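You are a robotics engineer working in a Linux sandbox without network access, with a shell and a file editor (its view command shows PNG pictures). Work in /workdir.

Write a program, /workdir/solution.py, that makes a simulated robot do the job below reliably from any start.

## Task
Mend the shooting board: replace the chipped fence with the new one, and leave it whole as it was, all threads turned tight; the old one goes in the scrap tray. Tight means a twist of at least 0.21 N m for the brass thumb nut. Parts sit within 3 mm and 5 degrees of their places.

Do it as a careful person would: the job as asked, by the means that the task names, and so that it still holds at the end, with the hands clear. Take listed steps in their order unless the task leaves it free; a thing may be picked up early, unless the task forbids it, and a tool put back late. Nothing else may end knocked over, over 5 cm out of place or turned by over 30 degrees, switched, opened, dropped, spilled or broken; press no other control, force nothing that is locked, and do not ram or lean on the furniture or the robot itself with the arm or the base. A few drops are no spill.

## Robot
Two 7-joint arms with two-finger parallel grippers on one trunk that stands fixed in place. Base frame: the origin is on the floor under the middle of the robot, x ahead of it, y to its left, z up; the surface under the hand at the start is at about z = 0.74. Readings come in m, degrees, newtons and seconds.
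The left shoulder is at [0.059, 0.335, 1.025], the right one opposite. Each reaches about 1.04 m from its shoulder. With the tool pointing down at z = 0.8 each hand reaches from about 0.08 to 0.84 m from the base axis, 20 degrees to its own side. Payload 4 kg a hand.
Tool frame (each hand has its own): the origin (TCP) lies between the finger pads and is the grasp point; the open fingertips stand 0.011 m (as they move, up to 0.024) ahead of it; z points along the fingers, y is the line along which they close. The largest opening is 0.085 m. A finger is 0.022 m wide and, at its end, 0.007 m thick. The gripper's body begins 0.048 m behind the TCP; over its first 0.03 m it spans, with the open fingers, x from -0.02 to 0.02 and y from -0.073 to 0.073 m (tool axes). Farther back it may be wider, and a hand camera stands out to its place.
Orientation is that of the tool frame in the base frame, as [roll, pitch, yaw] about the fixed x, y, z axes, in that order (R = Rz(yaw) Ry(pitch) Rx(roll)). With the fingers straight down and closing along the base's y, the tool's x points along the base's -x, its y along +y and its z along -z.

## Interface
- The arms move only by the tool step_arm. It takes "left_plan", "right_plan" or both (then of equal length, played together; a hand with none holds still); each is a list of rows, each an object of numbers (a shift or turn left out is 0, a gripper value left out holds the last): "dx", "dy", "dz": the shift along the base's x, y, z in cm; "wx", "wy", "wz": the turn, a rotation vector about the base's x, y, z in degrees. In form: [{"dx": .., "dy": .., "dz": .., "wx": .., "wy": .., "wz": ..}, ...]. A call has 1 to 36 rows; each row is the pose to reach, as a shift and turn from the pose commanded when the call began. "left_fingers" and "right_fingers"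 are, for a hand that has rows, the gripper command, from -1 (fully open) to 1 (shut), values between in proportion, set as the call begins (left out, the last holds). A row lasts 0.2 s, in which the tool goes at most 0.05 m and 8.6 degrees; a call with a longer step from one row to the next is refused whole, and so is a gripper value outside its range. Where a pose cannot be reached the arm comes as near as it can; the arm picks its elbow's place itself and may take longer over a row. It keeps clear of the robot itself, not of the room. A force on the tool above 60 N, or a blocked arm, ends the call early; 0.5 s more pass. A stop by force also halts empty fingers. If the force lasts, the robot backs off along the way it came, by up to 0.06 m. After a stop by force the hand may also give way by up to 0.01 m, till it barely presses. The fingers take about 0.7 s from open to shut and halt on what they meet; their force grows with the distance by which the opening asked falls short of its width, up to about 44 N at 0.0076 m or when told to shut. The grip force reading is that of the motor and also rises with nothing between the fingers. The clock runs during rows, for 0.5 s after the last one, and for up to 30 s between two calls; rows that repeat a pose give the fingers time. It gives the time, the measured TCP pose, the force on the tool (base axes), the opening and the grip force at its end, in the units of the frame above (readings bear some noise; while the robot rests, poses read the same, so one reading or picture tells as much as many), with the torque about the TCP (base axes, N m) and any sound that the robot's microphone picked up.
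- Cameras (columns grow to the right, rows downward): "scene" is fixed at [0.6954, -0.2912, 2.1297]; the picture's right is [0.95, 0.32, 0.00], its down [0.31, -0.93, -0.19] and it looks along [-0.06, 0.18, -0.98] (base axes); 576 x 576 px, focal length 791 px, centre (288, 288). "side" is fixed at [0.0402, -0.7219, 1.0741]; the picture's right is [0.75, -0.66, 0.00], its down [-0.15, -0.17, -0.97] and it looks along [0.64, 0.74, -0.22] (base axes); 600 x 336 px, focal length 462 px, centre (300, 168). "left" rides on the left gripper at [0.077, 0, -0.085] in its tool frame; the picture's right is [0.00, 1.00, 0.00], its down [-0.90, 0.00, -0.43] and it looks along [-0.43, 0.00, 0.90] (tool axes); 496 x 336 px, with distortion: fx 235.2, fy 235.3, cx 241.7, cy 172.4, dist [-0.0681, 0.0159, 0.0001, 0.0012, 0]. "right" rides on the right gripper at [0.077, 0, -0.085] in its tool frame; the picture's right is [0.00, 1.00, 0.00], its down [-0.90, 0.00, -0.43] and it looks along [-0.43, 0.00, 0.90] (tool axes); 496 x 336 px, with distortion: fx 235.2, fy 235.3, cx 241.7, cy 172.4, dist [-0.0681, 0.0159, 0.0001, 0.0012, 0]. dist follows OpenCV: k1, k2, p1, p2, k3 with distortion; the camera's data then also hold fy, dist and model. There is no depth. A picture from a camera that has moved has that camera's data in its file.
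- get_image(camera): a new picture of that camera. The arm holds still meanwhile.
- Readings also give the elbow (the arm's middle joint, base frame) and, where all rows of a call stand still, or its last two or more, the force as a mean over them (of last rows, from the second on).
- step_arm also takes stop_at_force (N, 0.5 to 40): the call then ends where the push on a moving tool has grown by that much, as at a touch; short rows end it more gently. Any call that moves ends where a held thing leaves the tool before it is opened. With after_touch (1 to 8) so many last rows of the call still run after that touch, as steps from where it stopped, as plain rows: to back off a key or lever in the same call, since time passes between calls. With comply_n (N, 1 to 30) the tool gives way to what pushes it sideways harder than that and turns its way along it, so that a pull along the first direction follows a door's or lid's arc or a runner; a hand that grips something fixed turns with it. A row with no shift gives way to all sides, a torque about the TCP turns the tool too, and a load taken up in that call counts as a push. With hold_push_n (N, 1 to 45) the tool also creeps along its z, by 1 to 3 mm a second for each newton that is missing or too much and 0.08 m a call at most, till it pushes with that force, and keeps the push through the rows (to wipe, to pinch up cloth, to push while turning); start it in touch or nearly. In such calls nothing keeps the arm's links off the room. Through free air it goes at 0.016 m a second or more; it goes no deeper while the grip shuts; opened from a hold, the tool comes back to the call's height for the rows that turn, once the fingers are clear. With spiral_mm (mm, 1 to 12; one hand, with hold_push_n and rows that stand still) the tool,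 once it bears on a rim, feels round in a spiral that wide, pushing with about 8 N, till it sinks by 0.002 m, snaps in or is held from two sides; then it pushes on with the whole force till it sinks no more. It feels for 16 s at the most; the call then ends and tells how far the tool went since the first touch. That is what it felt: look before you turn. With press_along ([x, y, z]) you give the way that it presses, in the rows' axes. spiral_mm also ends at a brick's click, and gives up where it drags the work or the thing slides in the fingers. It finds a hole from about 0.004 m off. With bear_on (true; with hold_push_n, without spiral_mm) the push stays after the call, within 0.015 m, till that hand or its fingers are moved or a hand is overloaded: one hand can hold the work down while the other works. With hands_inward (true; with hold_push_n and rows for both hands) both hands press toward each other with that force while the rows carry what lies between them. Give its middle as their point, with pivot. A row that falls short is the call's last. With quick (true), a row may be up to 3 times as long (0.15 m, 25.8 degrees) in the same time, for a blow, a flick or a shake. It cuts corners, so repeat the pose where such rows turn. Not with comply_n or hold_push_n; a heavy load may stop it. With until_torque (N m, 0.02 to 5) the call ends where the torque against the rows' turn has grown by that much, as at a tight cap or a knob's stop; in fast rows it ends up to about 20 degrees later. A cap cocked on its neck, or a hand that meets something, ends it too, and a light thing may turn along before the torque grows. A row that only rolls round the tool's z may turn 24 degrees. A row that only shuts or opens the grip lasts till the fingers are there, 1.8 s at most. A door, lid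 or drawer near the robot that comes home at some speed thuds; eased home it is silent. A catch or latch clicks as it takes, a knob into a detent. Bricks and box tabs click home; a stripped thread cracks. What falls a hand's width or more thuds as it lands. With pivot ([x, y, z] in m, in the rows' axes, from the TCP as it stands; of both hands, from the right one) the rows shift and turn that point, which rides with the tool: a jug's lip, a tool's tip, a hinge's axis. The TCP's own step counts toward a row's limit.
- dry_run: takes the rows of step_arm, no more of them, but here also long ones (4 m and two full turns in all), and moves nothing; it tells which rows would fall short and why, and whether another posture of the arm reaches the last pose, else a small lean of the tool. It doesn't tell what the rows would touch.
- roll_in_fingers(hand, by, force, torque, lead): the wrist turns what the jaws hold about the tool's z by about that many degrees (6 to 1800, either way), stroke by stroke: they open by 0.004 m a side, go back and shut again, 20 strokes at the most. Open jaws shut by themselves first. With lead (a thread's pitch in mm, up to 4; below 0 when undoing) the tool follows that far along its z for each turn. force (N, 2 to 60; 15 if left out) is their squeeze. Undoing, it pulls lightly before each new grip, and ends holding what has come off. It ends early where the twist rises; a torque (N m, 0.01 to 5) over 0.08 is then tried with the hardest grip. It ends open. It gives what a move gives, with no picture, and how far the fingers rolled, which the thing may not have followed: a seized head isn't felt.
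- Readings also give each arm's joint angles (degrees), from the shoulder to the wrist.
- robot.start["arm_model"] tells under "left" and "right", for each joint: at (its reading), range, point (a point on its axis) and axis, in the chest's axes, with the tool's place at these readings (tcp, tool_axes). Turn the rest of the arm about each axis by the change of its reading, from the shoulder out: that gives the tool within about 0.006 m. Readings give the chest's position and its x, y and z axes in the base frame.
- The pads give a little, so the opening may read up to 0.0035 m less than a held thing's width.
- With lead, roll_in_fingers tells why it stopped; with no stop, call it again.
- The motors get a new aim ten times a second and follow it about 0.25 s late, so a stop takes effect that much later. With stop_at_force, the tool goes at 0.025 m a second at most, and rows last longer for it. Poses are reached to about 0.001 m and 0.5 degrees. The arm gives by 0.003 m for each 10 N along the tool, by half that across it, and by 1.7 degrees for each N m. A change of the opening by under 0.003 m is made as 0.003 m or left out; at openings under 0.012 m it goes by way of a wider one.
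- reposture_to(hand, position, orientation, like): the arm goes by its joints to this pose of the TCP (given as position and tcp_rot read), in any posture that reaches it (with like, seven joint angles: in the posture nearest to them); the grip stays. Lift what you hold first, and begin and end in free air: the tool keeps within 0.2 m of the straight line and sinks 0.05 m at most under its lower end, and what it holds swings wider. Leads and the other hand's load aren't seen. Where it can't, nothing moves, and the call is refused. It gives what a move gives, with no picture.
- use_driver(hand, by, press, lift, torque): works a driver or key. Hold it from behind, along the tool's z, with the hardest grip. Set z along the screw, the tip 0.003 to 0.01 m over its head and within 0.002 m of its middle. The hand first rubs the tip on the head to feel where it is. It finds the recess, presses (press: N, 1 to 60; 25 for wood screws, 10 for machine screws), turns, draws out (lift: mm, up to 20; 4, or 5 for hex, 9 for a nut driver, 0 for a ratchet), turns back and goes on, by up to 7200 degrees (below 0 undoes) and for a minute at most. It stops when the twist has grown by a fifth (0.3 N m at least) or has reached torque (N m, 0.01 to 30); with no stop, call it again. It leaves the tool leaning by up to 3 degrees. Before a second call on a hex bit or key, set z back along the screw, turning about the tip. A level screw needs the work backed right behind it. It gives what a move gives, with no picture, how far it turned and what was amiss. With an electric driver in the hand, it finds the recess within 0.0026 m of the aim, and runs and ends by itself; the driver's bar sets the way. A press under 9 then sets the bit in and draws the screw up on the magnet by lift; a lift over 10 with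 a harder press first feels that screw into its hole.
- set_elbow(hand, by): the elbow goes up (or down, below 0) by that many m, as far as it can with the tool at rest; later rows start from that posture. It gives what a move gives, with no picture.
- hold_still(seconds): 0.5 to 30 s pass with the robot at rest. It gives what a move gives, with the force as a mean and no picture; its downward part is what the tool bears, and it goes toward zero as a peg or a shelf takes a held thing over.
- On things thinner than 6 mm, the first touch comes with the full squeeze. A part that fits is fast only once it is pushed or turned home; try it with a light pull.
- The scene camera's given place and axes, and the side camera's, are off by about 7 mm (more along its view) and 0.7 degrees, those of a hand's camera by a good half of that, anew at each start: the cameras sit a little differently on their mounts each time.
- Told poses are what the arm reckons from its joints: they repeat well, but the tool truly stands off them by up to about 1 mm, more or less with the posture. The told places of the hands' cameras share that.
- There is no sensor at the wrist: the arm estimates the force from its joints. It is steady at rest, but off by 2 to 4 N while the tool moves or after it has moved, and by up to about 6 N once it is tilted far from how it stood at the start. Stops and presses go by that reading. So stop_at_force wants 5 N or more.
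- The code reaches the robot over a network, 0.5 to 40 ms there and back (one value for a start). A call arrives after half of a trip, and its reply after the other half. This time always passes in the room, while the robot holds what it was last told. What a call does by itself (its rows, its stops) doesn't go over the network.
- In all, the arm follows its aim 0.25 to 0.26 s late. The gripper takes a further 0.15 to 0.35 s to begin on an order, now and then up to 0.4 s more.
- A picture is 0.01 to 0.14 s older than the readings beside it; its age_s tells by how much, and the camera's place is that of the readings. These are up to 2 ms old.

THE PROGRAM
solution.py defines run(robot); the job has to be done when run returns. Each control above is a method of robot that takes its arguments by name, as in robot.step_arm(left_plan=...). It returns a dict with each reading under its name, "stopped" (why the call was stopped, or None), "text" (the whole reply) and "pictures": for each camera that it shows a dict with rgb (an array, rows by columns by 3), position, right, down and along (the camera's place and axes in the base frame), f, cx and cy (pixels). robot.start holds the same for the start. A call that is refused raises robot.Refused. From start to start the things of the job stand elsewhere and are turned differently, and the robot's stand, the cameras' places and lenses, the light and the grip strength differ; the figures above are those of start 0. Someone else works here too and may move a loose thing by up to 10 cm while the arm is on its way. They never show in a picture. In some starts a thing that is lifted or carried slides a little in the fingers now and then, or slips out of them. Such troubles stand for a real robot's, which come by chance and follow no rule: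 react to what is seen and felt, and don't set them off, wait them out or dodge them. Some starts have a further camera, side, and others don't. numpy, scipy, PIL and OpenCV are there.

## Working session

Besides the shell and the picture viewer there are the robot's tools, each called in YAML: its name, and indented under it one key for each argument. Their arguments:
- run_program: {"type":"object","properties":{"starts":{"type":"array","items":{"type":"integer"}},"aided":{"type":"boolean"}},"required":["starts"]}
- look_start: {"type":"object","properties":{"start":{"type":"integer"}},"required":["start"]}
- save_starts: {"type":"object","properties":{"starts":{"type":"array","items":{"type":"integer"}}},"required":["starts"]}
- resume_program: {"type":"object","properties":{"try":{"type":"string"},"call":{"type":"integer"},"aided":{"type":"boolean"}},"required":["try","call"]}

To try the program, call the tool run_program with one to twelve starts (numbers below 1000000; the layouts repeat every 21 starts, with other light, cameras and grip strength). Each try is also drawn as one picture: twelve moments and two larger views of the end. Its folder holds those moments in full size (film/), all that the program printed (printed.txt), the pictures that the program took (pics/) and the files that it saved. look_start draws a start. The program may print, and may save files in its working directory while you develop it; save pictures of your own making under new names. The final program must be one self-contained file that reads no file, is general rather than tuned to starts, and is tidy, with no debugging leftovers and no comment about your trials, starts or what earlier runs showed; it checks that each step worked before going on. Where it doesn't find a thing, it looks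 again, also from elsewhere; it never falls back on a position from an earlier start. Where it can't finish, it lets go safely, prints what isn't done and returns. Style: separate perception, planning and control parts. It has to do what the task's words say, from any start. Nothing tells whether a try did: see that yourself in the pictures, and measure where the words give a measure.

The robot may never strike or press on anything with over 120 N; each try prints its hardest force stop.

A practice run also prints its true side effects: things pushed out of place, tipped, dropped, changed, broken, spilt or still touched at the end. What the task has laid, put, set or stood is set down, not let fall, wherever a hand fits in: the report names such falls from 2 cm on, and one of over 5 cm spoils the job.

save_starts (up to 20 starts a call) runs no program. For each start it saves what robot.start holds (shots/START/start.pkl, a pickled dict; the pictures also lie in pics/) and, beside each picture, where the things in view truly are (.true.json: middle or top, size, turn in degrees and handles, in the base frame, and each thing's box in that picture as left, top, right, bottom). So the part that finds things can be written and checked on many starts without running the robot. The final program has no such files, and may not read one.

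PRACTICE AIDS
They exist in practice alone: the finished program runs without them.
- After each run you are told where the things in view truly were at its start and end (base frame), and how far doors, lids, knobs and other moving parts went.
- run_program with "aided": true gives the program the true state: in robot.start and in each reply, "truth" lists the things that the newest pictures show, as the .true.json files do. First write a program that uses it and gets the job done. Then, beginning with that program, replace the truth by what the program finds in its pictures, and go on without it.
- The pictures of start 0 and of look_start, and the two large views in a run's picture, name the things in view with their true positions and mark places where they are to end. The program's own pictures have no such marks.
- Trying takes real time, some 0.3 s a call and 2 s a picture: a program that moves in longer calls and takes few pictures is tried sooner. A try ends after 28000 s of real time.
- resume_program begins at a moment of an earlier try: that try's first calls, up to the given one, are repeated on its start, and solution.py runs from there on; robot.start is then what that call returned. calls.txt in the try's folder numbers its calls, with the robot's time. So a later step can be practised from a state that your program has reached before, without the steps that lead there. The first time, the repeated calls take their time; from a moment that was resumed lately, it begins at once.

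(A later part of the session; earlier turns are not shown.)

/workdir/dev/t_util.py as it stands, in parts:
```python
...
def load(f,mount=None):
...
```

```bash
cd /workdir && sed -n 1,330p src/p5_job.py
```

```text
# ======================================================================================================
# The job
# ======================================================================================================

THREAD_TURN = 2160.0    # from a tight nut to one that lies loose on its stud's tip
TIGHT_TWIST = 0.30      # N m, as read; well above the 0.21 asked for
ATTEMPTS = 8


class Thing:
    """A thing and where it is believed to be: on the table, or carried by the board or by a hand."""

    def __init__(self, kind, seat=None):
        self.kind, self.seat = kind, seat
        self.carrier, self.local, self.lost, self.fitted = None, None, True, False

    @property
    def frame(self):
        """The pose; None until the thing or what carries it has been seen."""
        if self.carrier is None:
            return self.local
        return None if self.carrier.frame is None else self.carrier.frame @ self.local

    def put_at(self, frame, carrier=None):
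        self.carrier, self.lost, self.fitted = carrier, False, False
        self.local = frame if carrier is None else inverse(carrier.frame) @ frame

    def lose(self):
        self.put_at(self.frame)
        self.lost = True


class Bench:
    """The things of the job, and the looking that keeps track of them."""

    LOOKOUTS = ((0.52, -0.05), (0.50, -0.33), (0.33, -0.10), (0.48, 0.20), (0.33, -0.38), (0.60, -0.20), (0.33, 0.20))

    def __init__(self, robot):
        self.robot = robot
        x, y = STUD_LINE
        bar_z = BOARD_TOP + OLD_FENCE.height
        self.board, self.tray = Thing(BOARD), Thing(TRAY)
        self.old, self.new = Thing(OLD_FENCE, pose((x, y, BOARD_TOP))), Thing(NEW_FENCE, pose((x, y, BOARD_TOP)))
        self.bar = Thing(BAR, pose((x, y, bar_z)))
        self.nuts = [Thing(NUT, pose((x + side * STUD_SPAN / 2, y, bar_z + BAR.height))) for side in (-1, 1)]
        self.things = [self.board, self.tray, self.old, self.new, self.bar, *self.nuts]
        for part in (self.old, self.bar, *self.nuts):
            self.seat(part)

    def seat(self, part, height=0.0):
        part.carrier, part.local, part.lost, part.fitted = self.board, raised(part.seat, height), False, True

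    def lay(self, thing, frame):
        """Note that a thing lies at this pose; on the board, it goes along with that."""
        if thing.seat is None:
            thing.put_at(level(*frame[:2, 3], TABLE_Z, yaw_of(frame)))
        else:
            x, y, _ = transform(inverse(self.board.frame), place_of(frame))
            thing.put_at(frame, self.board if abs(x) < BOARD.length / 2 and abs(y) < BOARD.width / 2 else None)

    def others(self, thing):
        """Everything else whose place is known, as (kind, pose) pairs."""
        return [(other.kind, other.frame) for other in self.things if other is not thing and not other.lost
                and not (other.carrier is self.board and self.board.lost)]

    def terrain(self, without=None, extra=()):
        """What a hand must pass over; a lost thing counts where it was last."""
        return Terrain([*extra] + [(thing.kind, thing.frame) for thing in self.things
                                   if thing is not without and thing.frame is not None])

    def is_in_tray(self, part):
        corners = transform(inverse(self.tray.frame) @ part.frame, part.kind.shape.corners)
        return not part.lost and (np.abs(corners) < (TRAY.length / 2, TRAY.width / 2, 0.05)).all() \
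            and abs(wrap(tilt_of(part.frame), 90)) < 4

    def is_in_the_way(self, part):
        """Whether a part lies where the fence, or the fingers that hold it, must go."""
        x, y, _ = transform(inverse(self.board.frame @ self.new.seat) @ part.frame, part.kind.shape.points).T
        return ((np.abs(x) < NEW_FENCE.length / 2 + 0.01) & (np.abs(y) < 0.036)).any()

    def see_board(self, view):
        """Bring the board's pose up to date; tells whether it is where it was."""
        self.lay(self.board, self.board.frame)
        fit = fit_pose(view, BOARD, self.board.frame, (0.004, 0.004, 0.001, 0.25, 0.25, 2), self.others(self.board))
        if fit.good:
            self.board.put_at(fit.frame)
        return fit.good

    def is_seen_in_place(self, view, thing, slack):
        """Whether a thing, whose ends may be hidden, is where it is believed to be."""
        fit = fit_pose(view, thing.kind, thing.frame, (0.001, slack, 0.002, 0.5, 1, 1), self.others(thing),
                       reaches=(7, 5, 3, 2, 2))
        return fit.lengthwise_support > 0.65 and fit.colour > 0.5 and is_near(fit.frame, thing.frame, slack, 4)

    def see_lying(self, view, thing):
        """Bring the pose of a loose thing up to date; tells whether it is in the picture."""
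        kind, others = thing.kind, self.others(thing)
        fit = fit_pose(view, kind, thing.frame, (0.004, 0.004, 0.003, 0.5, 0.5, 2), others)
        if fit.support < 0.85 or fit.colour < 0.7:
            fit = best_fit([fit, discover(view, kind, others)])
        if fit.good:
            self.lay(thing, grounded(kind, settled(kind, fit.frame), place_of(view.camera), Terrain(others)))
        return fit.good

    def see_load(self, view, hand):
        """Measure how the held thing lies in the fingers, where it may have slid or tipped; tells whether it could."""
        part = hand.load
        fit = fit_pose(view, part.kind, part.frame, (0.002, 0.002, 0.0007, 0.4, 0.7, 1), reaches=(6, 4, 3, 2, 2))
        if fit.support < 0.85:
            guesses = [part.frame @ pose((x, 0, z)) @ spin("y", pitch)
                       for x in (0, -0.008, 0.008) for z in (0, -0.008) for pitch in (0, -10, 10, -25, 25)]
            slid = best_fit(fit_pose(view, part.kind, guess, (0.006, 0.002, 0.004, 0.5, 6, 1)) for guess in guesses)
            fit = slid if slid.support > fit.support + 0.08 else fit
        if fit.good:
            part.put_at(fit.frame, hand)
        return fit.good

    def search(self, hand, thing, not_at=()):
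        """Look for a thing from above the table, from one place after another."""
        thing.lost = True
        for view in self._overviews(hand, thing):
            fit = discover(view, thing.kind, self.others(thing))
            if fit.support > 0.68 and fit.colour > 0.65 and fit.spill < 0.5 \
                    and all(np.linalg.norm(fit.frame[:2, 3] - frame[:2, 3]) > 0.03 for frame in not_at):
                self.lay(thing, settled(thing.kind, fit.frame))
                return
        raise Trouble(f"the {thing.kind.name} is nowhere to be seen")

    def _overviews(self, hand, thing):
        tools = [tool_pose((x, y, TABLE_Z + 0.33), 0, 25) for x, y in self.LOOKOUTS]
        if thing.local is not None:
            x, y = thing.frame[:2, 3]
            tools.sort(key=lambda tool: np.hypot(tool[0, 3] + 0.08 - x, tool[1, 3] - y))
            if thing.seat is not None:
                tools.insert(0, hand.arm.viewpoint(NUT, level(x, y, TABLE_Z + 0.04), 0.16))
        for tool in tools:
            if tool is not None and hand.arm.reaches(tool):
                with contextlib.suppress(FellShort):
                    hand.travel(tool, hand.FULL_OPENING)
                yield hand.look()
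        yield View(self.robot.get_image(camera="scene")["pictures"]["scene"])


class Handler:
    """What one hand does with the things on the bench."""

    def __init__(self, robot, name, bench):
        self.bench, self.hand = bench, Hand(robot, name, bench.terrain)
        self.arm, self.side = self.hand.arm, np.sign(self.hand.arm.shoulder[1])
        self.snags, self.bad_spots = [], []

    # ---- Looking ------------------------------------------------------------------------------------

    def park(self):
        self.hand.travel(tool_pose((0.42, self.side * 0.45, TABLE_Z + 0.28), 0), Hand.FULL_OPENING)

    def calibrate(self):
        """Find how the hand's camera sits by looking at the board from three sides."""
        hand, bench, board, views = self.hand, self.bench, self.bench.board, []
        if board.lost:
            bench.search(hand, board)
        hand.mount = np.eye(4)
        for swing in (-100, 0, 100):
            eye = board.frame @ pose((-0.02, self.side * 0.04, 0))
            tool = level(*eye[:2, 3], TABLE_Z, self.arm.azimuth(eye) + swing) @ tool_pose((-0.075, 0, 0.135), 0)
            while not self.arm.reaches(tool):
                tool = displaced(tool, 0.01 * (self.arm.shoulder - place_of(tool)) * (1, 1, 0))
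            hand.travel(tool)
            views.append(hand.look())
        for offset in (0.007, 0.003):
            guesses = [displaced(board.frame, (x * offset, y * offset, 0)) for x in (-1, 0, 1) for y in (-1, 0, 1)]
            fits = [best_fit(fit_pose(view, BOARD, guess, (0.008, 0.008, 0.005, 0.8, 0.8, 3), bench.others(board))
                             for guess in guesses) for view in views]
            mount, frame, misfit = calibrate_mount(views, [fit.frame for fit in fits])
            board.put_at(frame)
            for view in views:
                view.camera = view.told @ mount
        if misfit > 4 or not all(fit.good for fit in fits):
            board.lose()
            raise Trouble("the views of the board do not agree")
        hand.mount, hand.calibrated = mount, True

    def find(self, thing):
        """Bring the open hand close over a thing, looking until it is seen where it was expected."""
        hand, bench, not_at = self.hand, self.bench, []
        for _ in range(6):
            if bench.board.lost:
                bench.search(hand, bench.board)
            searched = thing.lost
            if searched:
                bench.search(hand, thing, not_at)
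            expected = thing.frame
            viewpoint = self.arm.viewpoint(thing.kind, expected, max(0.055, thing.kind.width))
            if viewpoint is None:
                raise Trouble(f"the {thing.kind.name} is out of reach")
            hand.travel(viewpoint, min(thing.kind.width + 0.026, Hand.FULL_OPENING))
            view = hand.look()
            if thing.fitted:
                bench.board.lost = not bench.see_board(view)
                if not bench.board.lost:
                    return
            elif not bench.see_lying(view, thing):
                not_at += [expected] * searched
                thing.lose()
            elif np.linalg.norm(transform(thing.frame, thing.kind.middle)
                                - transform(expected, thing.kind.middle)) < 0.02:
                return
        raise Trouble(f"the {thing.kind.name} does not stay in one place")

    # ---- Taking and putting down --------------------------------------------------------------------

    def grasps(self, part):
        """The ways to take a part, less those in which the fingers have met something."""
        return (grasp for grasp in grasps(self.arm, part.kind, part.frame, self.bench.terrain(part))
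                if not any(is_near(grasp.tool, snag, 0.012, 15) for snag in self.snags))

    def reach_down(self, tool, opening):
        """Come down on a tool pose from above, feeling for anything in the way."""
        hand = self.hand
        hand.travel(tool, opening)
        if not hand.move(tool, step=0.005, stop_at_force=10) and hand.frame[2, 3] > tool[2, 3] + 0.002:
            self.snags.append(tool)
            hand.move(raised(hand.aim, 0.03))
            raise Trouble("the fingers met something on their way down")

    def take(self, part, grasp):
        hand = self.hand
        self.reach_down(grasp.tool, grasp.opening)
        if not hand.grip(grasp.width):
            hand.set_fingers(grasp.opening)
            hand.back_off(0.03)
            raise Trouble(f"the fingers did not close on the {part.kind.name}")
        local = inverse(hand.frame) @ grasp.tool @ inverse(grasp.grip)
        local[1, 3] -= transform(local, part.kind.middle)[1]
        part.put_at(hand.frame @ local, hand)
        hand.load, self.snags = part, []
        hand.aim = displaced(hand.aim, difference(hand.frame, hand.aim)[:3] * (1, 1, 0))
        self.lift()

    def lift(self):
        """Raise the load straight up until it is seen to be clear of everything near it."""
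        hand, part = self.hand, self.hand.load
        if hand.lag() > 0.002:
            hand.move(raised(hand.aim, hand.lag()))
        start = hand.aim
        for extra in (0, 0.01, 0.01):
            if not hand.move(hand.above(raised(hand.aim, extra)), step=0.005, stop_at_force=12):
                hand.move(start, step=0.005, stop_at_force=15)
                hand.release()
                hand.back_off(0.03)
                raise Trouble(f"the {part.kind.name} sticks")
            if self.bench.see_load(hand.look(), hand) and hand.above(hand.aim)[2, 3] < hand.aim[2, 3] + 0.005:
                return

    def pick(self, part, goal, suits=lambda grasp: True):
        """Take a part in a suitable grasp with which it can be put at goal, first setting it right if need be."""
        for _ in range(6):
            self.find(part)
            terrain = self.bench.terrain(part)
            for grasp in self.grasps(part) if tilt_of(part.frame) < 12 else ():
                if abs(grasp.grip[0, 3]) < 0.035 and suits(grasp) \
                        and tool_to_place(self.arm, part.kind, goal, grasp.grip, grasp.width, terrain) is not None:
                    self.take(part, grasp)
                    return
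            self.set_right(part)
        raise Trouble(f"the {part.kind.name} cannot be taken")

    def spots_for(self, part, wish):
        bench = self.bench
        reserved = [(NEW_FENCE, bench.board.frame @ bench.new.seat)] + self.bad_spots
        return free_spots(part.kind, bench.terrain(part, reserved), bench.board.frame, wish)

    def placement(self, part, grips, spots):
        """The best attitude and spot for a part with one of these (grip, width) pairs: their index and the tool pose."""
        terrain = self.bench.terrain(part)
        for attitude, spot in itertools.product(better_attitudes(part.kind, part.frame), spots):
            frame = part.kind.resting(*place_of(spot), spin("z", yaw_of(spot)) @ attitude)
            for index, (grip, width) in enumerate(grips):
                tool = tool_to_place(self.arm, part.kind, frame, grip, width, terrain)
                if tool is not None:
                    return index, tool
        return None, None

    def set_right(self, part):
        """Bring a part that lies badly one step nearer to lying the right way up, in the open and within reach."""
        terrain, options = self.bench.terrain(part), list(self.grasps(part))
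        if part.kind is NUT:
            spots = turning_spots(self.arm, terrain, self.spots_for(part, place_of(part.frame)))
        else:
            spots = self.spots_for(part, transform(self.bench.board.frame, (-0.24, self.side * 0.1, 0)))
        index, tool = self.placement(part, [(grasp.grip, grasp.width) for grasp in options],
                                     itertools.islice(spots, 4))
        if tool is None:
            self.drag(part)
        else:
            self.take(part, options[index])
            self.carry_over(tool @ inverse(options[index].grip))
            self.set_down(tool @ inverse(options[index].grip))

    def drag(self, part):
        """Draw a part with the fingertips on its top to where there is room to grip it."""
        hand, plan = self.hand, drag_for(self.arm, part.kind, part.frame, self.bench.terrain(part))
        self.snags = []
        if plan is None:
            raise Trouble(f"there is no getting at the {part.kind.name}")
        tool, shift = plan
        hand.set_fingers(0.0)
        hand.travel(tool)
        hand.move(raised(tool, -0.005), step=0.002, stop_at_force=5)
        hand.move(raised(hand.aim, hand.lag() - 0.002))
        hand.move(displaced(hand.aim, shift), step=0.004)
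        hand.move(raised(hand.aim, 0.03))
        self.bench.lay(part, displaced(part.frame, shift))

    def tool_for(self, frame):
        """The tool pose that puts the load at this pose, or at one that looks the same."""
        hand = self.hand
        kind, grip = hand.load.kind, inverse(hand.load.local)
        tool = tool_to_place(self.arm, kind, frame, grip, hand.width, self.bench.terrain(hand.load))
        return self.arm.handiest(kind, frame, grip) @ grip if tool is None else tool

    def carry_over(self, frame):
        """Bring the load over this pose, allowing for how it has slid in the fingers. Returns the last view."""
        hand = self.hand
        for _ in range(3):
            goal = self.tool_for(frame)
            hand.travel(goal)
            view = hand.look()
```

```bash
cd /workdir && sed -n 331,630p src/p5_job.py; cat dev/hooks.py; cat dev/t10.py; cat dev/ed.py
```

```text
            if self.bench.see_load(view, hand) and is_near(self.tool_for(frame), goal, 0.003, 2):
                break
        return view

    def set_down(self, frame):
        """Lower the load from over this pose until it touches, let go and come away."""
        hand, part, goal = self.hand, self.hand.load, self.tool_for(frame)
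        touched = not hand.move(raised(goal, -0.008), step=0.003, stop_at_force=6)
        if not touched or hand.frame[2, 3] > goal[2, 3] + 0.009:
            self.bad_spots.append((part.kind, frame))
            hand.move(raised(hand.aim, 0.02), step=0.01)
            raise Trouble(f"the {part.kind.name} did not come to rest where it should")
        placed = goal @ part.local
        hand.release()
        self.bench.lay(part, placed)
        hand.back_off(0.055)
        if not self.bench.see_lying(hand.look(), part):
            part.lose()

    def lay_aside(self, wish):
        """Set the load down on the free spot nearest to a point."""
        hand, part = self.hand, self.hand.load
        _, tool = self.placement(part, [(inverse(part.local), hand.width)],
                                 itertools.islice(self.spots_for(part, wish), 150))
        if tool is None:
            raise Trouble(f"there is no room for the {part.kind.name}")
        frame = tool @ part.local
        self.carry_over(frame)
        self.set_down(frame)

    # ---- Onto the studs -----------------------------------------------------------------------------

    def line_up(self, seat, height):
        """Hold the load over its seat with its underside at this height above the board's underside."""
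        hand, bench, station = self.hand, self.bench, raised(seat, height - seat[2, 3])
        for _ in range(8):
            view = hand.look()
            if not bench.see_load(view, hand):
                raise Trouble(f"the {hand.load.kind.name} cannot be made out in the fingers")
            if not bench.see_board(view):
                self.lift()
                raise Trouble("the board has moved")
            error = difference(self.tool_for(bench.board.frame @ station), hand.frame)
            if np.linalg.norm(error[:2]) > 0.01:
                return False
            if np.linalg.norm(error[:2]) < 0.0004 and abs(error[2]) < 0.002 and np.abs(error[3:]).max() < 0.5:
                break
            hand.move(displaced(hand.aim, error), step=0.005, stop_at_force=8)
        return True

    def slide_on(self, seat):
        """Bring the load down over the stud or studs until it rests on its seat."""
        hand, part, board = self.hand, self.hand.load, self.bench.board

        def height():
            return (inverse(board.frame) @ part.frame)[2, 3]

        for _ in range(5):
            hand.travel(self.tool_for(board.frame @ seat))
            if not self.line_up(seat, STUD_TOP + 0.003):
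                continue
            for _ in range(6):
                hand.ease_down(height() - seat[2, 3] + 0.004)
                if height() < seat[2, 3] + 0.002:
                    return
                if hand.wiggle(0.0009, 0.5):
                    continue
                if height() > STUD_TOP - 0.002:
                    break
                hand.move(raised(hand.aim, hand.lag() + 0.002))
                if not self.line_up(seat, height()):
                    break
            self.lift()
        raise Trouble(f"the {part.kind.name} does not go over the studs")

    def check_seated(self, parts):
        """Make sure in a picture that these parts sit in their places."""
        bench, view = self.bench, self.hand.look()
        if not bench.see_board(view):
            bench.board.lost = True
            raise Trouble("the board has moved")
        for part in parts:
            if not bench.is_seen_in_place(view, part, 0.003):
                raise Trouble(f"the {part.kind.name} does not sit in its place")

    # ---- Threads ------------------------------------------------------------------------------------

    def strokes_for(self, nut):
        strokes = self.arm.strokes_for(self.bench.board.frame @ nut.seat)
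        if strokes is None:
            raise Trouble("the stud is out of reach")
        return strokes

    def reach_round(self, nut):
        """Put the open fingers round a nut on its stud."""
        self.find(nut)
        _, grip, _ = self.strokes_for(nut)
        self.reach_down(level(*place_of(nut.frame), self.arm.azimuth(nut.frame)) @ grip, NUT.width + 0.014)

    def swing_to(self, nut, grip, twist):
        """With the open fingers round a nut, turn the hand to this twist and close on it again."""
        hand, frame = self.hand, level(*place_of(nut.frame), self.arm.azimuth(nut.frame))
        now = wrap(heading_of(hand.aim) - yaw_of(frame))
        path = screw_path(frame @ spin("z", now) @ grip, frame[:2, 3], twist - now, turn_step=20)
        if not hand.follow(path, quick=True) or not hand.grip(NUT.width):
            hand.release()
            hand.back_off(0.03)
            raise Trouble("the fingers did not close on the nut")

    def turn(self, nut, angle, **options):
        """Turn the gripped nut, following its thread up or down. Returns the angle turned."""
        hand, board = self.hand, self.bench.board
        height, heading = nut.local[2, 3] - nut.seat[2, 3], heading_of(hand.aim)

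        def height_after(turned):
            return np.clip(height + turned / 360 * PITCH, 0, THREAD_TURN / 360 * PITCH)

        if not hand.follow(screw_path(hand.aim, nut.frame[:2, 3], angle, height_after(angle) - height), **options):
            angle = angle / 2 + wrap(heading_of(hand.aim) - heading - angle / 2)
        elif abs(angle) > 40:    # the stud holds the hand over its true place
            shift = 0.6 * difference(hand.frame, hand.aim)[:3] * (1, 1, 0)
            board.local, hand.aim = displaced(board.local, shift), displaced(hand.aim, shift)
        self.bench.seat(nut, height_after(angle))
        return angle

    def unscrew(self, nut):
        """Undo a nut stroke by stroke and lift it off."""
        hand = self.hand
        self.reach_round(nut)
        _, grip, swing = self.strokes_for(nut)
        for _ in range(int(1.5 * THREAD_TURN / (2 * swing))):
            self.swing_to(nut, grip, -swing)
            at_tip = nut.local[2, 3] - nut.seat[2, 3] > (THREAD_TURN - swing) / 360 * PITCH
            self.turn(nut, swing if at_tip else 2 * swing)
            if at_tip:
                loose = inverse(hand.frame) @ level(*place_of(nut.frame), heading_of(hand.frame))
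                if hand.comes_up():
                    nut.put_at(hand.frame @ loose, hand)
                    hand.load = nut
                    self.lift()
                    return
                self.turn(nut, swing)
            hand.release()
        raise Trouble("the nut does not come off")

    def start_thread(self, nut):
        """Put the held nut on its stud's tip and turn it until a pull shows that the thread has caught."""
        hand, tip = self.hand, THREAD_TURN / 360 * PITCH
        swing = min(self.strokes_for(nut)[2], 70)
        for _ in range(4):
            self.slide_on(raised(nut.seat, tip))
            hand.move(raised(hand.aim, hand.lag() - 0.001))
            hand.follow(screw_path(hand.aim, nut.frame[:2, 3], -swing, -swing / 360 * PITCH))
            if not hand.comes_up():
                hand.release()
                self.bench.seat(nut, tip - swing / 360 * PITCH)
                return
            self.lift()
        raise Trouble("the thread does not catch")

    def tighten(self, nut):
        """Run a nut down stroke by stroke until the twist it holds is measured to be tight."""
        hand, (_, grip, swing) = self.hand, self.strokes_for(nut)
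        for _ in range(int(1.5 * THREAD_TURN / (2 * swing)) + 4):
            self.swing_to(nut, grip, swing)
            room = 2 * swing
            if (nut.local[2, 3] - nut.seat[2, 3]) / PITCH * 360 - 180 > room:
                self.turn(nut, -room)
                hand.release()
                continue
            twists = []
            room += self.turn(nut, 16 - room, until_torque=0.35)
            while room >= 4 and len(twists) < 10 and (len(twists) < 3 or np.mean(twists[-3:]) < TIGHT_TWIST + 0.05):
                room += self.turn(nut, -4)
                twists.append(hand.torque[2])
            loaded = hand.torque[2]
            hand.release()
            if loaded - hand.torque[2] > TIGHT_TWIST:
                self.bench.seat(nut)
                return
        raise Trouble("the nut does not get tight")


class Job:
    """The steps of the repair. Each can be begun afresh after a Trouble."""

    def __init__(self, robot):
        self.robot, self.bench = robot, Bench(robot)
        self.right, self.left = Handler(robot, "right", self.bench), Handler(robot, "left", self.bench)

    def steps(self):
        bench = self.bench
        near, far = bench.nuts
        return [("find the board and the new fence", self.survey),
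                ("take off the near nut", lambda: self.take_off(near, (-0.01, 0.0))),
                ("take off the far nut", lambda: self.take_off(far, (0.06, 0.0))),
                ("take off the clamping bar", lambda: self.take_off(bench.bar, (0.03, -0.136))),
                ("take off the chipped fence", lambda: self.take_off(bench.old, (0.03, 0.07))),
                ("lay the chipped fence in the scrap tray", self.scrap),
                ("fit the new fence", lambda: self.fit_block(bench.new)),
                ("fit the clamping bar", lambda: self.fit_block(bench.bar)),
                ("screw on and tighten the far nut", lambda: self.fit_nut(far)),
                ("screw on and tighten the near nut", lambda: self.fit_nut(near)),
                ("check the mended board", self.inspect)]

    def survey(self):
        self.left.park()
        if not self.right.hand.calibrated:
            self.right.calibrate()
        self.bench.search(self.right.hand, self.bench.new)

    def take_off(self, part, aside):
        """Take a part off the studs and lay it on the deck, near a point given in the board's frame."""
        right, bench = self.right, self.bench
        if part.lost:
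            right.find(part)
        if part.kind is NUT and part.fitted:
            right.unscrew(part)
        elif bench.is_in_the_way(part) or part is bench.old and part.frame[1, 3] < bench.board.frame[1, 3] - 0.07:
            right.pick(part, bench.board.frame @ pose((*aside, BOARD_TOP + 0.02)))
        else:
            return
        right.lay_aside(transform(bench.board.frame, (*aside, 0)))

    def scrap(self):
        left, bench = self.left, self.bench
        self.right.park()
        if not left.hand.calibrated:
            left.calibrate()
        left.find(bench.tray)
        left.find(bench.old)
        if bench.is_in_tray(bench.old):
            return
        floor = raised(bench.tray.frame, TRAY_FLOOR)
        left.pick(bench.old, floor)
        if not bench.is_seen_in_place(left.carry_over(floor), bench.tray, 0.008):
            raise Trouble("the scrap tray has been moved")
        left.set_down(floor)
        if not bench.is_in_tray(bench.old):
            raise Trouble("the chipped fence is not in the tray")

    def fit_block(self, part):
        right, bench = self.right, self.bench
        self.left.park()
        right.pick(part, bench.board.frame @ part.seat)
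        right.slide_on(part.seat)
        right.hand.release()
        bench.seat(part)
        right.hand.back_off(0.06)
        right.check_seated([part])

    def fit_nut(self, nut):
        right = self.right
        if nut.fitted:
            right.reach_round(nut)
        else:
            lean = right.strokes_for(nut)[0]
            right.pick(nut, self.bench.board.frame @ nut.seat, lambda grasp: grasp.lean == lean)
            right.start_thread(nut)
        right.tighten(nut)
        right.hand.back_off(0.04)

    def inspect(self):
        right, bench = self.right, self.bench
        right.find(bench.bar)
        right.hand.travel(right.arm.viewpoint(BAR, bench.bar.frame, 0.09), Hand.FULL_OPENING)
        right.check_seated([bench.bar, *bench.nuts])

    def empty_hands(self):
        for handler in (self.left, self.right):
            if handler.hand.load is not None:
                handler.lift()
                handler.lay_aside(place_of(handler.hand.frame))

    def attempt(self, step):
        """Do a step, beginning afresh with empty hands after a trouble; tells whether it got done."""
        for _ in range(ATTEMPTS):
            try:
                self.empty_hands()
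                step()
                return True
            except (Trouble, self.robot.Refused) as trouble:
                print(f"Trouble: {trouble}.")
        return False

    def run(self):
        steps = self.steps()
        while steps and self.attempt(steps[0][1]):
            steps.pop(0)
        self.attempt(self.left.park)
        self.attempt(self.right.park)
        print("Not done: " + "; ".join(name for name, _ in steps) + "." if steps else "The board is mended.")


def run(robot):
    Job(robot).run()


# ---------------- development hooks ----------------
import pickle, sys, time as _time, traceback
_LOG = open('log.txt', 'w', buffering=1)
def _log(*a): print(*a, file=_LOG)
def _r(v, n=1): return np.round(np.asarray(v, float), n).tolist()
_MM = np.repeat([1e3, 1], 3)
class _Rec:
    def __init__(s, robot):
        s._robot = robot; s.start = robot.start; s.Refused = robot.Refused; s.n = CALL0; s.last = robot.start; s.truth = []; s.job = None
    def step_arm(s, **kw):
        s.n += 1
        o = s._robot.step_arm(**kw); s.last = o; return o
    def get_image(s, **kw):
        s.n += 1
        o = s._robot.get_image(**kw); s.truth = o.get('truth', [])
        pickle.dump((o, s.last, _state(s.job)), open(f'p{s.n:04d}_{kw["camera"]}.pkl', 'wb'))
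        _log(f'{s.n:4d} PIC', kw['camera'], ' '.join(f"{t['name'].split()[-1] if 'fence' not in t['name'] else t['name'][:3]}{_r(np.array(t['centre'])*1e3,0)}/{t['yaw']:.0f}/{t['tilt']}".replace('.0','').replace(' ','') for t in s.truth if 'centre' in t and 'leaf' not in t['name']))
        return o
def _state(job):
    H = (job.left.hand, job.right.hand)
    car = {id(job.bench.board): 'board', id(H[0]): 'left', id(H[1]): 'right'}
    return dict(things=[(car.get(id(t.carrier)), t.local, t.lost, t.fitted) for t in job.bench.things],
                hands={h.name: (h.aim, h.mount, h.calibrated, None if h.load is None else job.bench.things.index(h.load), h.width) for h in H})
def _restore(job, st):
    car = {'board': job.bench.board, 'left': job.left.hand, 'right': job.right.hand, None: None}
    for t, (c, l, lost, fitted) in zip(job.bench.things, st['things']): t.carrier, t.local, t.lost, t.fitted = car[c], l, lost, fitted
    for h in (job.left.hand, job.right.hand):
        h.aim, h.mount, h.calibrated, i, h.width = st['hands'][h.name]; h.load = None if i is None else job.bench.things[i]
_follow = Hand.follow
def _f(self, path, opening=None, **o):
    who = '<'.join(f.name for f in traceback.extract_stack()[-2:-5:-1])
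    try: return _follow(self, path, opening, **o)
    finally:
        R = self.robot; L = R.last; h = self.name
        _log(f"{R.n:4d} {L['time']:.0f}s {h[0]} {who} n{len(path)} p{_r(place_of(self.frame)*1e3)} h{heading_of(self.frame):.0f} e{_r(difference(self.frame, self.aim)*_MM)} F{_r(self.force)} Tz{self.torque[2]} o{self.opening*1e3:.1f}/{L[h+'_gripper_force']:.0f} q{[int(q) for q in L[h+'_joint angles']]}".replace(', ', ','), L.get('heard') or '', (L['stopped'] or '')[:110])
Hand.follow = _f
_fit = fit_pose
def fit_pose(view, kind, guess, spread, others=(), **k):
    F = _fit(view, kind, guess, spread, others, **k)
    who = traceback.extract_stack()[-2].name
    if not who.startswith('<') and who != 'discover':
        _log(f"       fit {who} {_fs(kind, F)} d{_r(difference(F.frame, guess)*_MM)}".replace(', ', ','))
    return F
def _fs(kind, F):
    if F.frame is None: return kind.name + ' none'
    return f"{kind.name} s{F.support:.2f} c{F.colour:.2f}/{F.spill:.2f} m{_r(transform(F.frame, UP*kind.height/2)*1e3)} y{yaw_of(F.frame):.1f} t{tilt_of(F.frame):.0f}".replace(', ', ',')
_disc = discover
def discover(view, kind, others):
    t = _time.time(); F = _disc(view, kind, others); _log(f"       discover {_fs(kind, F)} {_time.time()-t:.1f}s"); return F
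_cal = calibrate_mount
def calibrate_mount(*a):
    m, b, mis = _cal(*a); _log('       mount', _r(difference(m, np.eye(4))*_MM, 2), _r(place_of(b)*1e3), round(yaw_of(b), 2), 'misfit', round(mis, 1)); return m, b, mis
_attempt = Job.attempt
def _a(self, step):
    R = self.robot
    def wrapped():
        pickle.dump(_state(self), open(f'state{R.n:04d}.pkl', 'wb'))
        name = next((n for n, s in self._steps if s == step), 'other')
        _log(f'==== {name} at call {R.n} t={R.last["time"]:.0f} real={_time.time()-_T0:.0f}')
        try: return step()
        except Exception as e: _log('!!!!', repr(e)); raise
    return _attempt(self, wrapped)
Job.attempt = _a
_T0 = _time.time()
def run(robot):
    R = _Rec(robot); job = R.job = Job(R)
    if STATE: _restore(job, pickle.load(open(STATE, 'rb')) if 'state' in STATE else pickle.load(open(STATE, 'rb'))[2])
    job._steps = job.steps()[FIRST:LAST]
    job.steps = lambda: list(job._steps)
    (globals().get('special') or Job.run)(job)
    print('sim', R.last['time'], 'calls', R.n, 'real', round(_time.time() - _T0))
import pickle,glob,numpy as np,os,sys
os.chdir('/tmp')
src=''.join(open(f).read() for f in sorted(glob.glob('/workdir/src/p*.py')))+'\nFIRST,LAST,STATE,CALL0=0,99,"",0\n'+open('/workdir/dev/hooks.py').read()
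exec(compile(src,'core','exec'))
class Fake:
    Refused=RuntimeError
    def __init__(s,start): s.start=start; s.n=0; s.last=start
def job_at(run,n):
    o,L,st=pickle.load(open(glob.glob(f'/workdir/runs/{run}/p{int(n):04d}_*.pkl')[0],'rb'))
    start=dict(pickle.load(open('/workdir/shots/0/start.pkl','rb'))); start.update({k:v for k,v in L.items() if k!='arm_model'})
    job=Job(Fake(start)); _restore(job,st); return job,o
def edit(p, *pairs):
    p='/workdir/src/'+{1:'p1_geometry',2:'p2_perception',3:'p3_planning',4:'p4_control',5:'p5_job'}[p]+'.py' if isinstance(p,int) else p
    s=open(p).read()
    for a,b in pairs:
        assert s.count(a)==1,(p,a,s.count(a))
        s=s.replace(a,b)
    open(p,'w').write(s)
```

```bash
cd /workdir && ls runs/019_start12 runs/019_start12/film shots/12 shots/12/pics 2>/dev/null | head -60; head -30 runs/019_start12/log.txt | cut -c1-260; cat runs/019_start12/printed.txt | head
```

```text
runs/019_start12:
calls.txt
film
film.png
log.txt
pics
printed.txt
solution.py
state0000.pkl
state0001.pkl
state0002.pkl
state0003.pkl
state0004.pkl
state0005.pkl
state0006.pkl
state0007.pkl
state0008.pkl
state0009.pkl
state0010.pkl
state0011.pkl
state0012.pkl
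state0013.pkl
state0014.pkl
state0015.pkl
state0016.pkl

runs/019_start12/film:
00_0s.png
01_0s.png
02_6s.png
03_6s.png
04_11s.png
05_11s.png
06_17s.png
07_17s.png
08_26s.png
09_26s.png
10_26s.png
11_26s.png

shots/12:
pics
start.pkl

shots/12/pics:
000_left.json
000_left.png
000_left.true.json
000_right.json
000_right.png
000_right.true.json
000_scene.json
000_scene.png
000_scene.true.json
000_side.json
000_side.png
000_side.true.json
==== find the board and the new fence at call 0 t=0 real=0
   1 6s l travel<park<survey n24 p[430.6,428.1,1038.3] h-3 e[10.6,-21.9,2.3,1.3,0.4,-3.0] F[17.2,-33.3,3.5] Tz-0.84 o81.6/0 q[-16,11,-2,95,1,73,16]  
!!!! FellShort('the left hand did not get to where it was sent')
==== find the board and the new fence at call 1 t=6 real=4
   2 6s l travel<park<survey n2 p[430.8,428.0,1038.3] h-3 e[10.8,-22.0,2.3,1.3,0.4,-2.8] F[17.1,-33.1,3.6] Tz-0.85 o81.6/0 q[-16,11,-2,95,1,73,16]  
!!!! FellShort('the left hand did not get to where it was sent')
==== find the board and the new fence at call 2 t=6 real=5
   3 7s l travel<park<survey n2 p[430.8,428.0,1038.3] h-3 e[10.8,-22.0,2.3,1.3,0.4,-2.8] F[17.0,-33.2,3.5] Tz-0.84 o81.6/0 q[-16,11,-2,95,1,73,16]  
!!!! FellShort('the left hand did not get to where it was sent')
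==== find the board and the new fence at call 3 t=7 real=6
   4 8s l travel<park<survey n2 p[430.8,428.0,1038.3] h-3 e[10.8,-22.0,2.3,1.3,0.4,-2.8] F[17.2,-33.1,3.5] Tz-0.84 o81.6/0 q[-16,11,-2,95,1,73,16]  
!!!! FellShort('the left hand did not get to where it was sent')
==== find the board and the new fence at call 4 t=8 real=6
   5 9s l travel<park<survey n2 p[430.8,428.0,1038.3] h-3 e[10.8,-22.0,2.3,1.3,0.4,-2.8] F[17.1,-33.2,3.5] Tz-0.85 o81.6/0 q[-16,11,-2,95,1,73,16]  
!!!! FellShort('the left hand did not get to where it was sent')
==== find the board and the new fence at call 5 t=9 real=7
   6 10s l travel<park<survey n2 p[430.8,428.0,1038.3] h-3 e[10.8,-22.0,2.3,1.3,0.4,-2.8] F[17.2,-33.1,3.5] Tz-0.85 o81.6/0 q[-16,11,-2,95,1,73,16]  
!!!! FellShort('the left hand did not get to where it was sent')
==== find the board and the new fence at call 6 t=10 real=8
   7 11s l travel<park<survey n2 p[430.8,428.0,1038.3] h-3 e[10.8,-22.0,2.3,1.3,0.4,-2.8] F[17.2,-33.0,3.5] Tz-0.85 o81.6/0 q[-16,11,-2,95,1,73,16]  
!!!! FellShort('the left hand did not get to where it was sent')
==== find the board and the new fence at call 7 t=11 real=8
   8 12s l travel<park<survey n2 p[430.8,428.0,1038.3] h-3 e[10.8,-22.0,2.3,1.3,0.4,-2.8] F[17.1,-33.0,3.3] Tz-0.84 o81.6/0 q[-16,11,-2,95,1,73,16]  
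!!!! FellShort('the left hand did not get to where it was sent')
==== other at call 8 t=12 real=9
   9 13s l travel<park<wrapped n2 p[430.8,428.0,1038.3] h-3 e[10.8,-22.0,2.3,1.3,0.4,-2.8] F[17.0,-33.0,3.5] Tz-0.84 o81.6/0 q[-16,11,-2,95,1,73,16]  
!!!! FellShort('the left hand did not get to where it was sent')
==== other at call 9 t=13 real=10
  10 14s l travel<park<wrapped n2 p[430.8,428.0,1038.3] h-3 e[10.8,-22.0,2.3,1.3,0.4,-2.8] F[17.0,-33.1,3.5] Tz-0.84 o81.6/0 q[-16,11,-2,95,1,73,16]  
!!!! FellShort('the left hand did not get to where it was sent')
Trouble: the left hand did not get to where it was sent.
Trouble: the left hand did not get to where it was sent.
Trouble: the left hand did not get to where it was sent.
Trouble: the left hand did not get to where it was sent.
Trouble: the left hand did not get to where it was sent.
Trouble: the left hand did not get to where it was sent.
Trouble: the left hand did not get to where it was sent.
Trouble: the left hand did not get to where it was sent.
Trouble: the left hand did not get to where it was sent.
Trouble: the left hand did not get to where it was sent.
```

View /workdir/runs/019_start12/film.png

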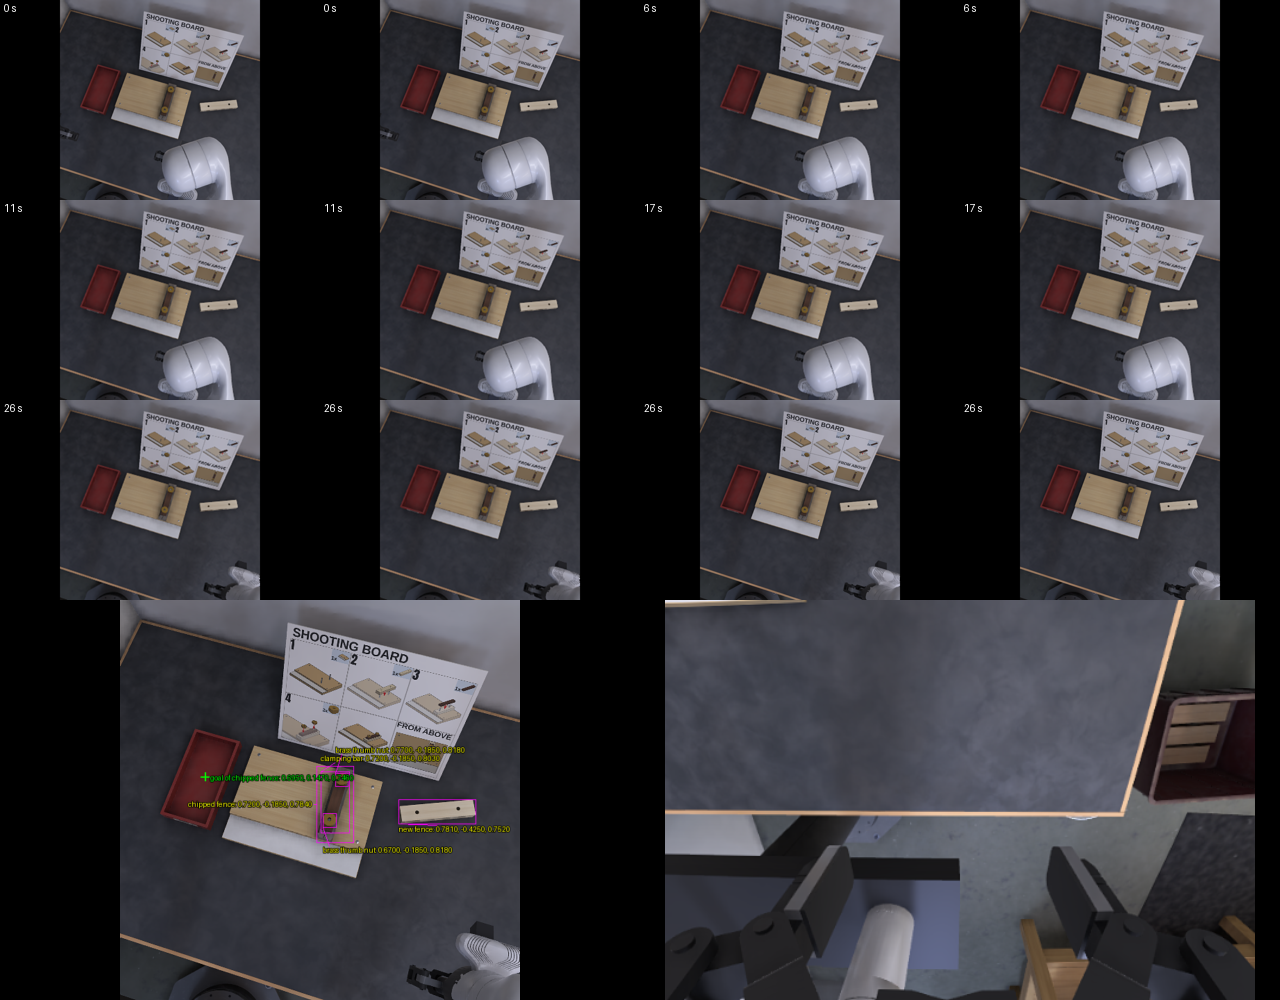

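```bash
cd /workdir && ls shots && python3 -c "
from PIL import Image
ims=[Image.open(f'shots/12/pics/000_{c}.png') for c in ('scene','left','side','right')]
W=Image.new('RGB',(1200,1012))
W.paste(ims[0],(0,0));W.paste(ims[1],(600,0));W.paste(ims[2],(600,340));W.paste(ims[3],(600,676))
W.save('out/a.png')
import pickle
s=pickle.load(open('shots/12/start.pkl','rb'));print(s['text'][:1500])
"
```

```text
0
1
10
11
12
13
14
15
16
17
18
19
2
20
21
22
23
24
25
26
27
28
29
3
30
31
32
33
34
35
36
37
38
39
4
5
6
7
8
9
time: 0.0
left_position: [0.4462, 0.1113, 1.0454]
left_tcp_rot: [-179.9, 0.0, 180.0]
left_force: [0.0, 0.0, 0.0]
left_ft_torque: [0.0, 0.0, 0.0]
left_opening: 0.0852
left_gripper_force: 0.1
left_joint angles: [1.9, 24.1, -41.7, 82.4, 15.9, 79.4, 136.1]
left_elbow: [0.2281, 0.332, 1.411]
right_position: [0.464, -0.2833, 1.0938]
right_tcp_rot: [179.9, 0.1, -180.0]
right_force: [0.0, 0.0, 0.0]
right_ft_torque: [0.0, 0.0, 0.0]
right_opening: 0.0852
right_gripper_force: 0.0
right_joint angles: [-39.8, 29.3, -76.6, 81.4, 28.5, 90.9, 145.6]
right_elbow: [0.2079, -0.466, 1.395]
chest position: [0.0, 0.0001, 1.0248]
chest axes: [[1.0, 0.0, 0.0], [0.0, 1.0, 0.0], [0.0, 0.0, 1.0]]
```

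View /workdir/out/a.png

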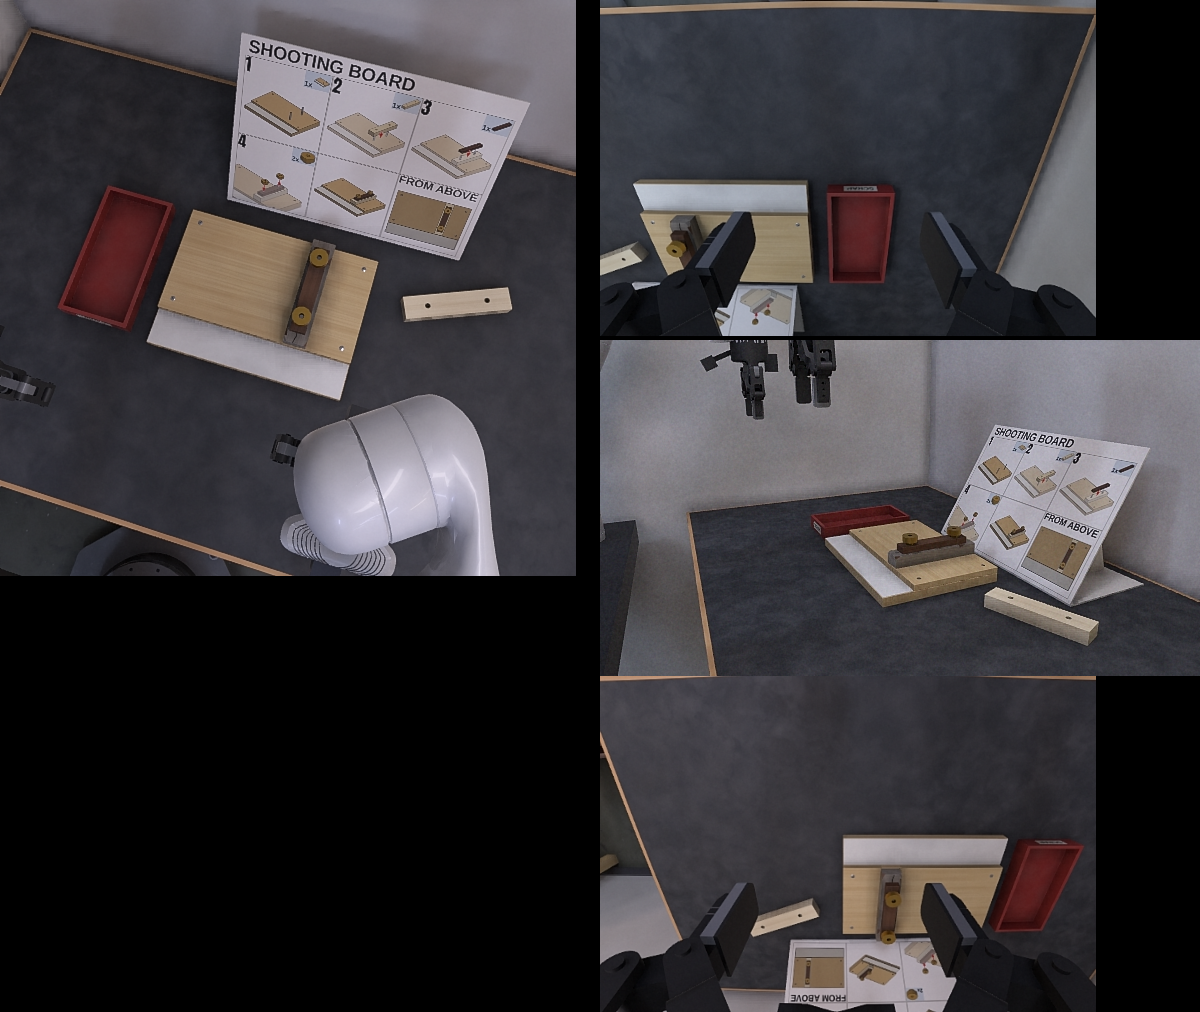

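```bash
cd /workdir && python3 -c "
from PIL import Image, ImageDraw
import os,json
W=Image.new('RGB',(1500,1400))
for i in range(21):
    for j,c in enumerate(('left','right')):
        im=Image.open(f'shots/{i}/pics/000_{c}.png').resize((248,168))
        t=json.load(open(f'shots/{i}/pics/000_scene.true.json'))
        t=t if isinstance(t,list) else t.get('things',t)
        ImageDraw.Draw(im).text((2,2),f'{i} {c}',fill=(255,255,0))
        W.paste(im,((i%3)*500+j*250,(i//3)*200))
W.save('out/a.png')
"; head -c 1500 shots/0/pics/000_scene.true.json
```

```text
{"time_s": 0.0, "things": [{"name": "new fence", "centre": [0.644, -0.346, 0.752], "size": [0.038, 0.178, 0.024], "yaw": -10.0, "tilt": 0, "foot_top_z": [0.74, 0.764], "box": [204, 413, 274, 521]}, {"name": "clamping bar", "centre": [0.67, -0.085, 0.803], "size": [0.026, 0.144, 0.014], "yaw": -90.0, "tilt": 0, "foot_top_z": [0.796, 0.81], "box": [259, 300, 346, 341]}, {"name": "brass thumb nut", "centre": [0.62, -0.085, 0.818], "size": [0.03, 0.03, 0.017], "yaw": -90.0, "tilt": 0, "foot_top_z": [0.81, 0.827], "box": [265, 300, 283, 319]}, {"name": "brass thumb nut", "centre": [0.72, -0.085, 0.818], "size": [0.03, 0.03, 0.017], "yaw": -90.0, "tilt": 0, "foot_top_z": [0.81, 0.827], "box": [322, 319, 341, 337]}, {"name": "chipped fence", "centre": [0.67, -0.085, 0.784], "size": [0.038, 0.178, 0.024], "yaw": -90.0, "tilt": 0, "foot_top_z": [0.772, 0.796], "box": [249, 295, 356, 349]}, {"name": "scrap tray", "top": [0.645, 0.247, 0.746], "size": [0.106, 0.216], "yaw": -90.0}, {"name": "scrap tray", "centre": [0.645, 0.247, 0.756], "size": [0.12, 0.23, 0.032], "yaw": -90.0, "tilt": 0, "foot_top_z": [0.74, 0.772], "box": [274, 97, 416, 200]}, {"name": "shooting board", "centre": [0.64, -0.015, 0.781], "size": [0.33, 0.24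, 0.082], "yaw": -90.0, "tilt": 0, "foot_top_z": [0.74, 0.822], "box": [202, 176, 391, 393]}]}
```

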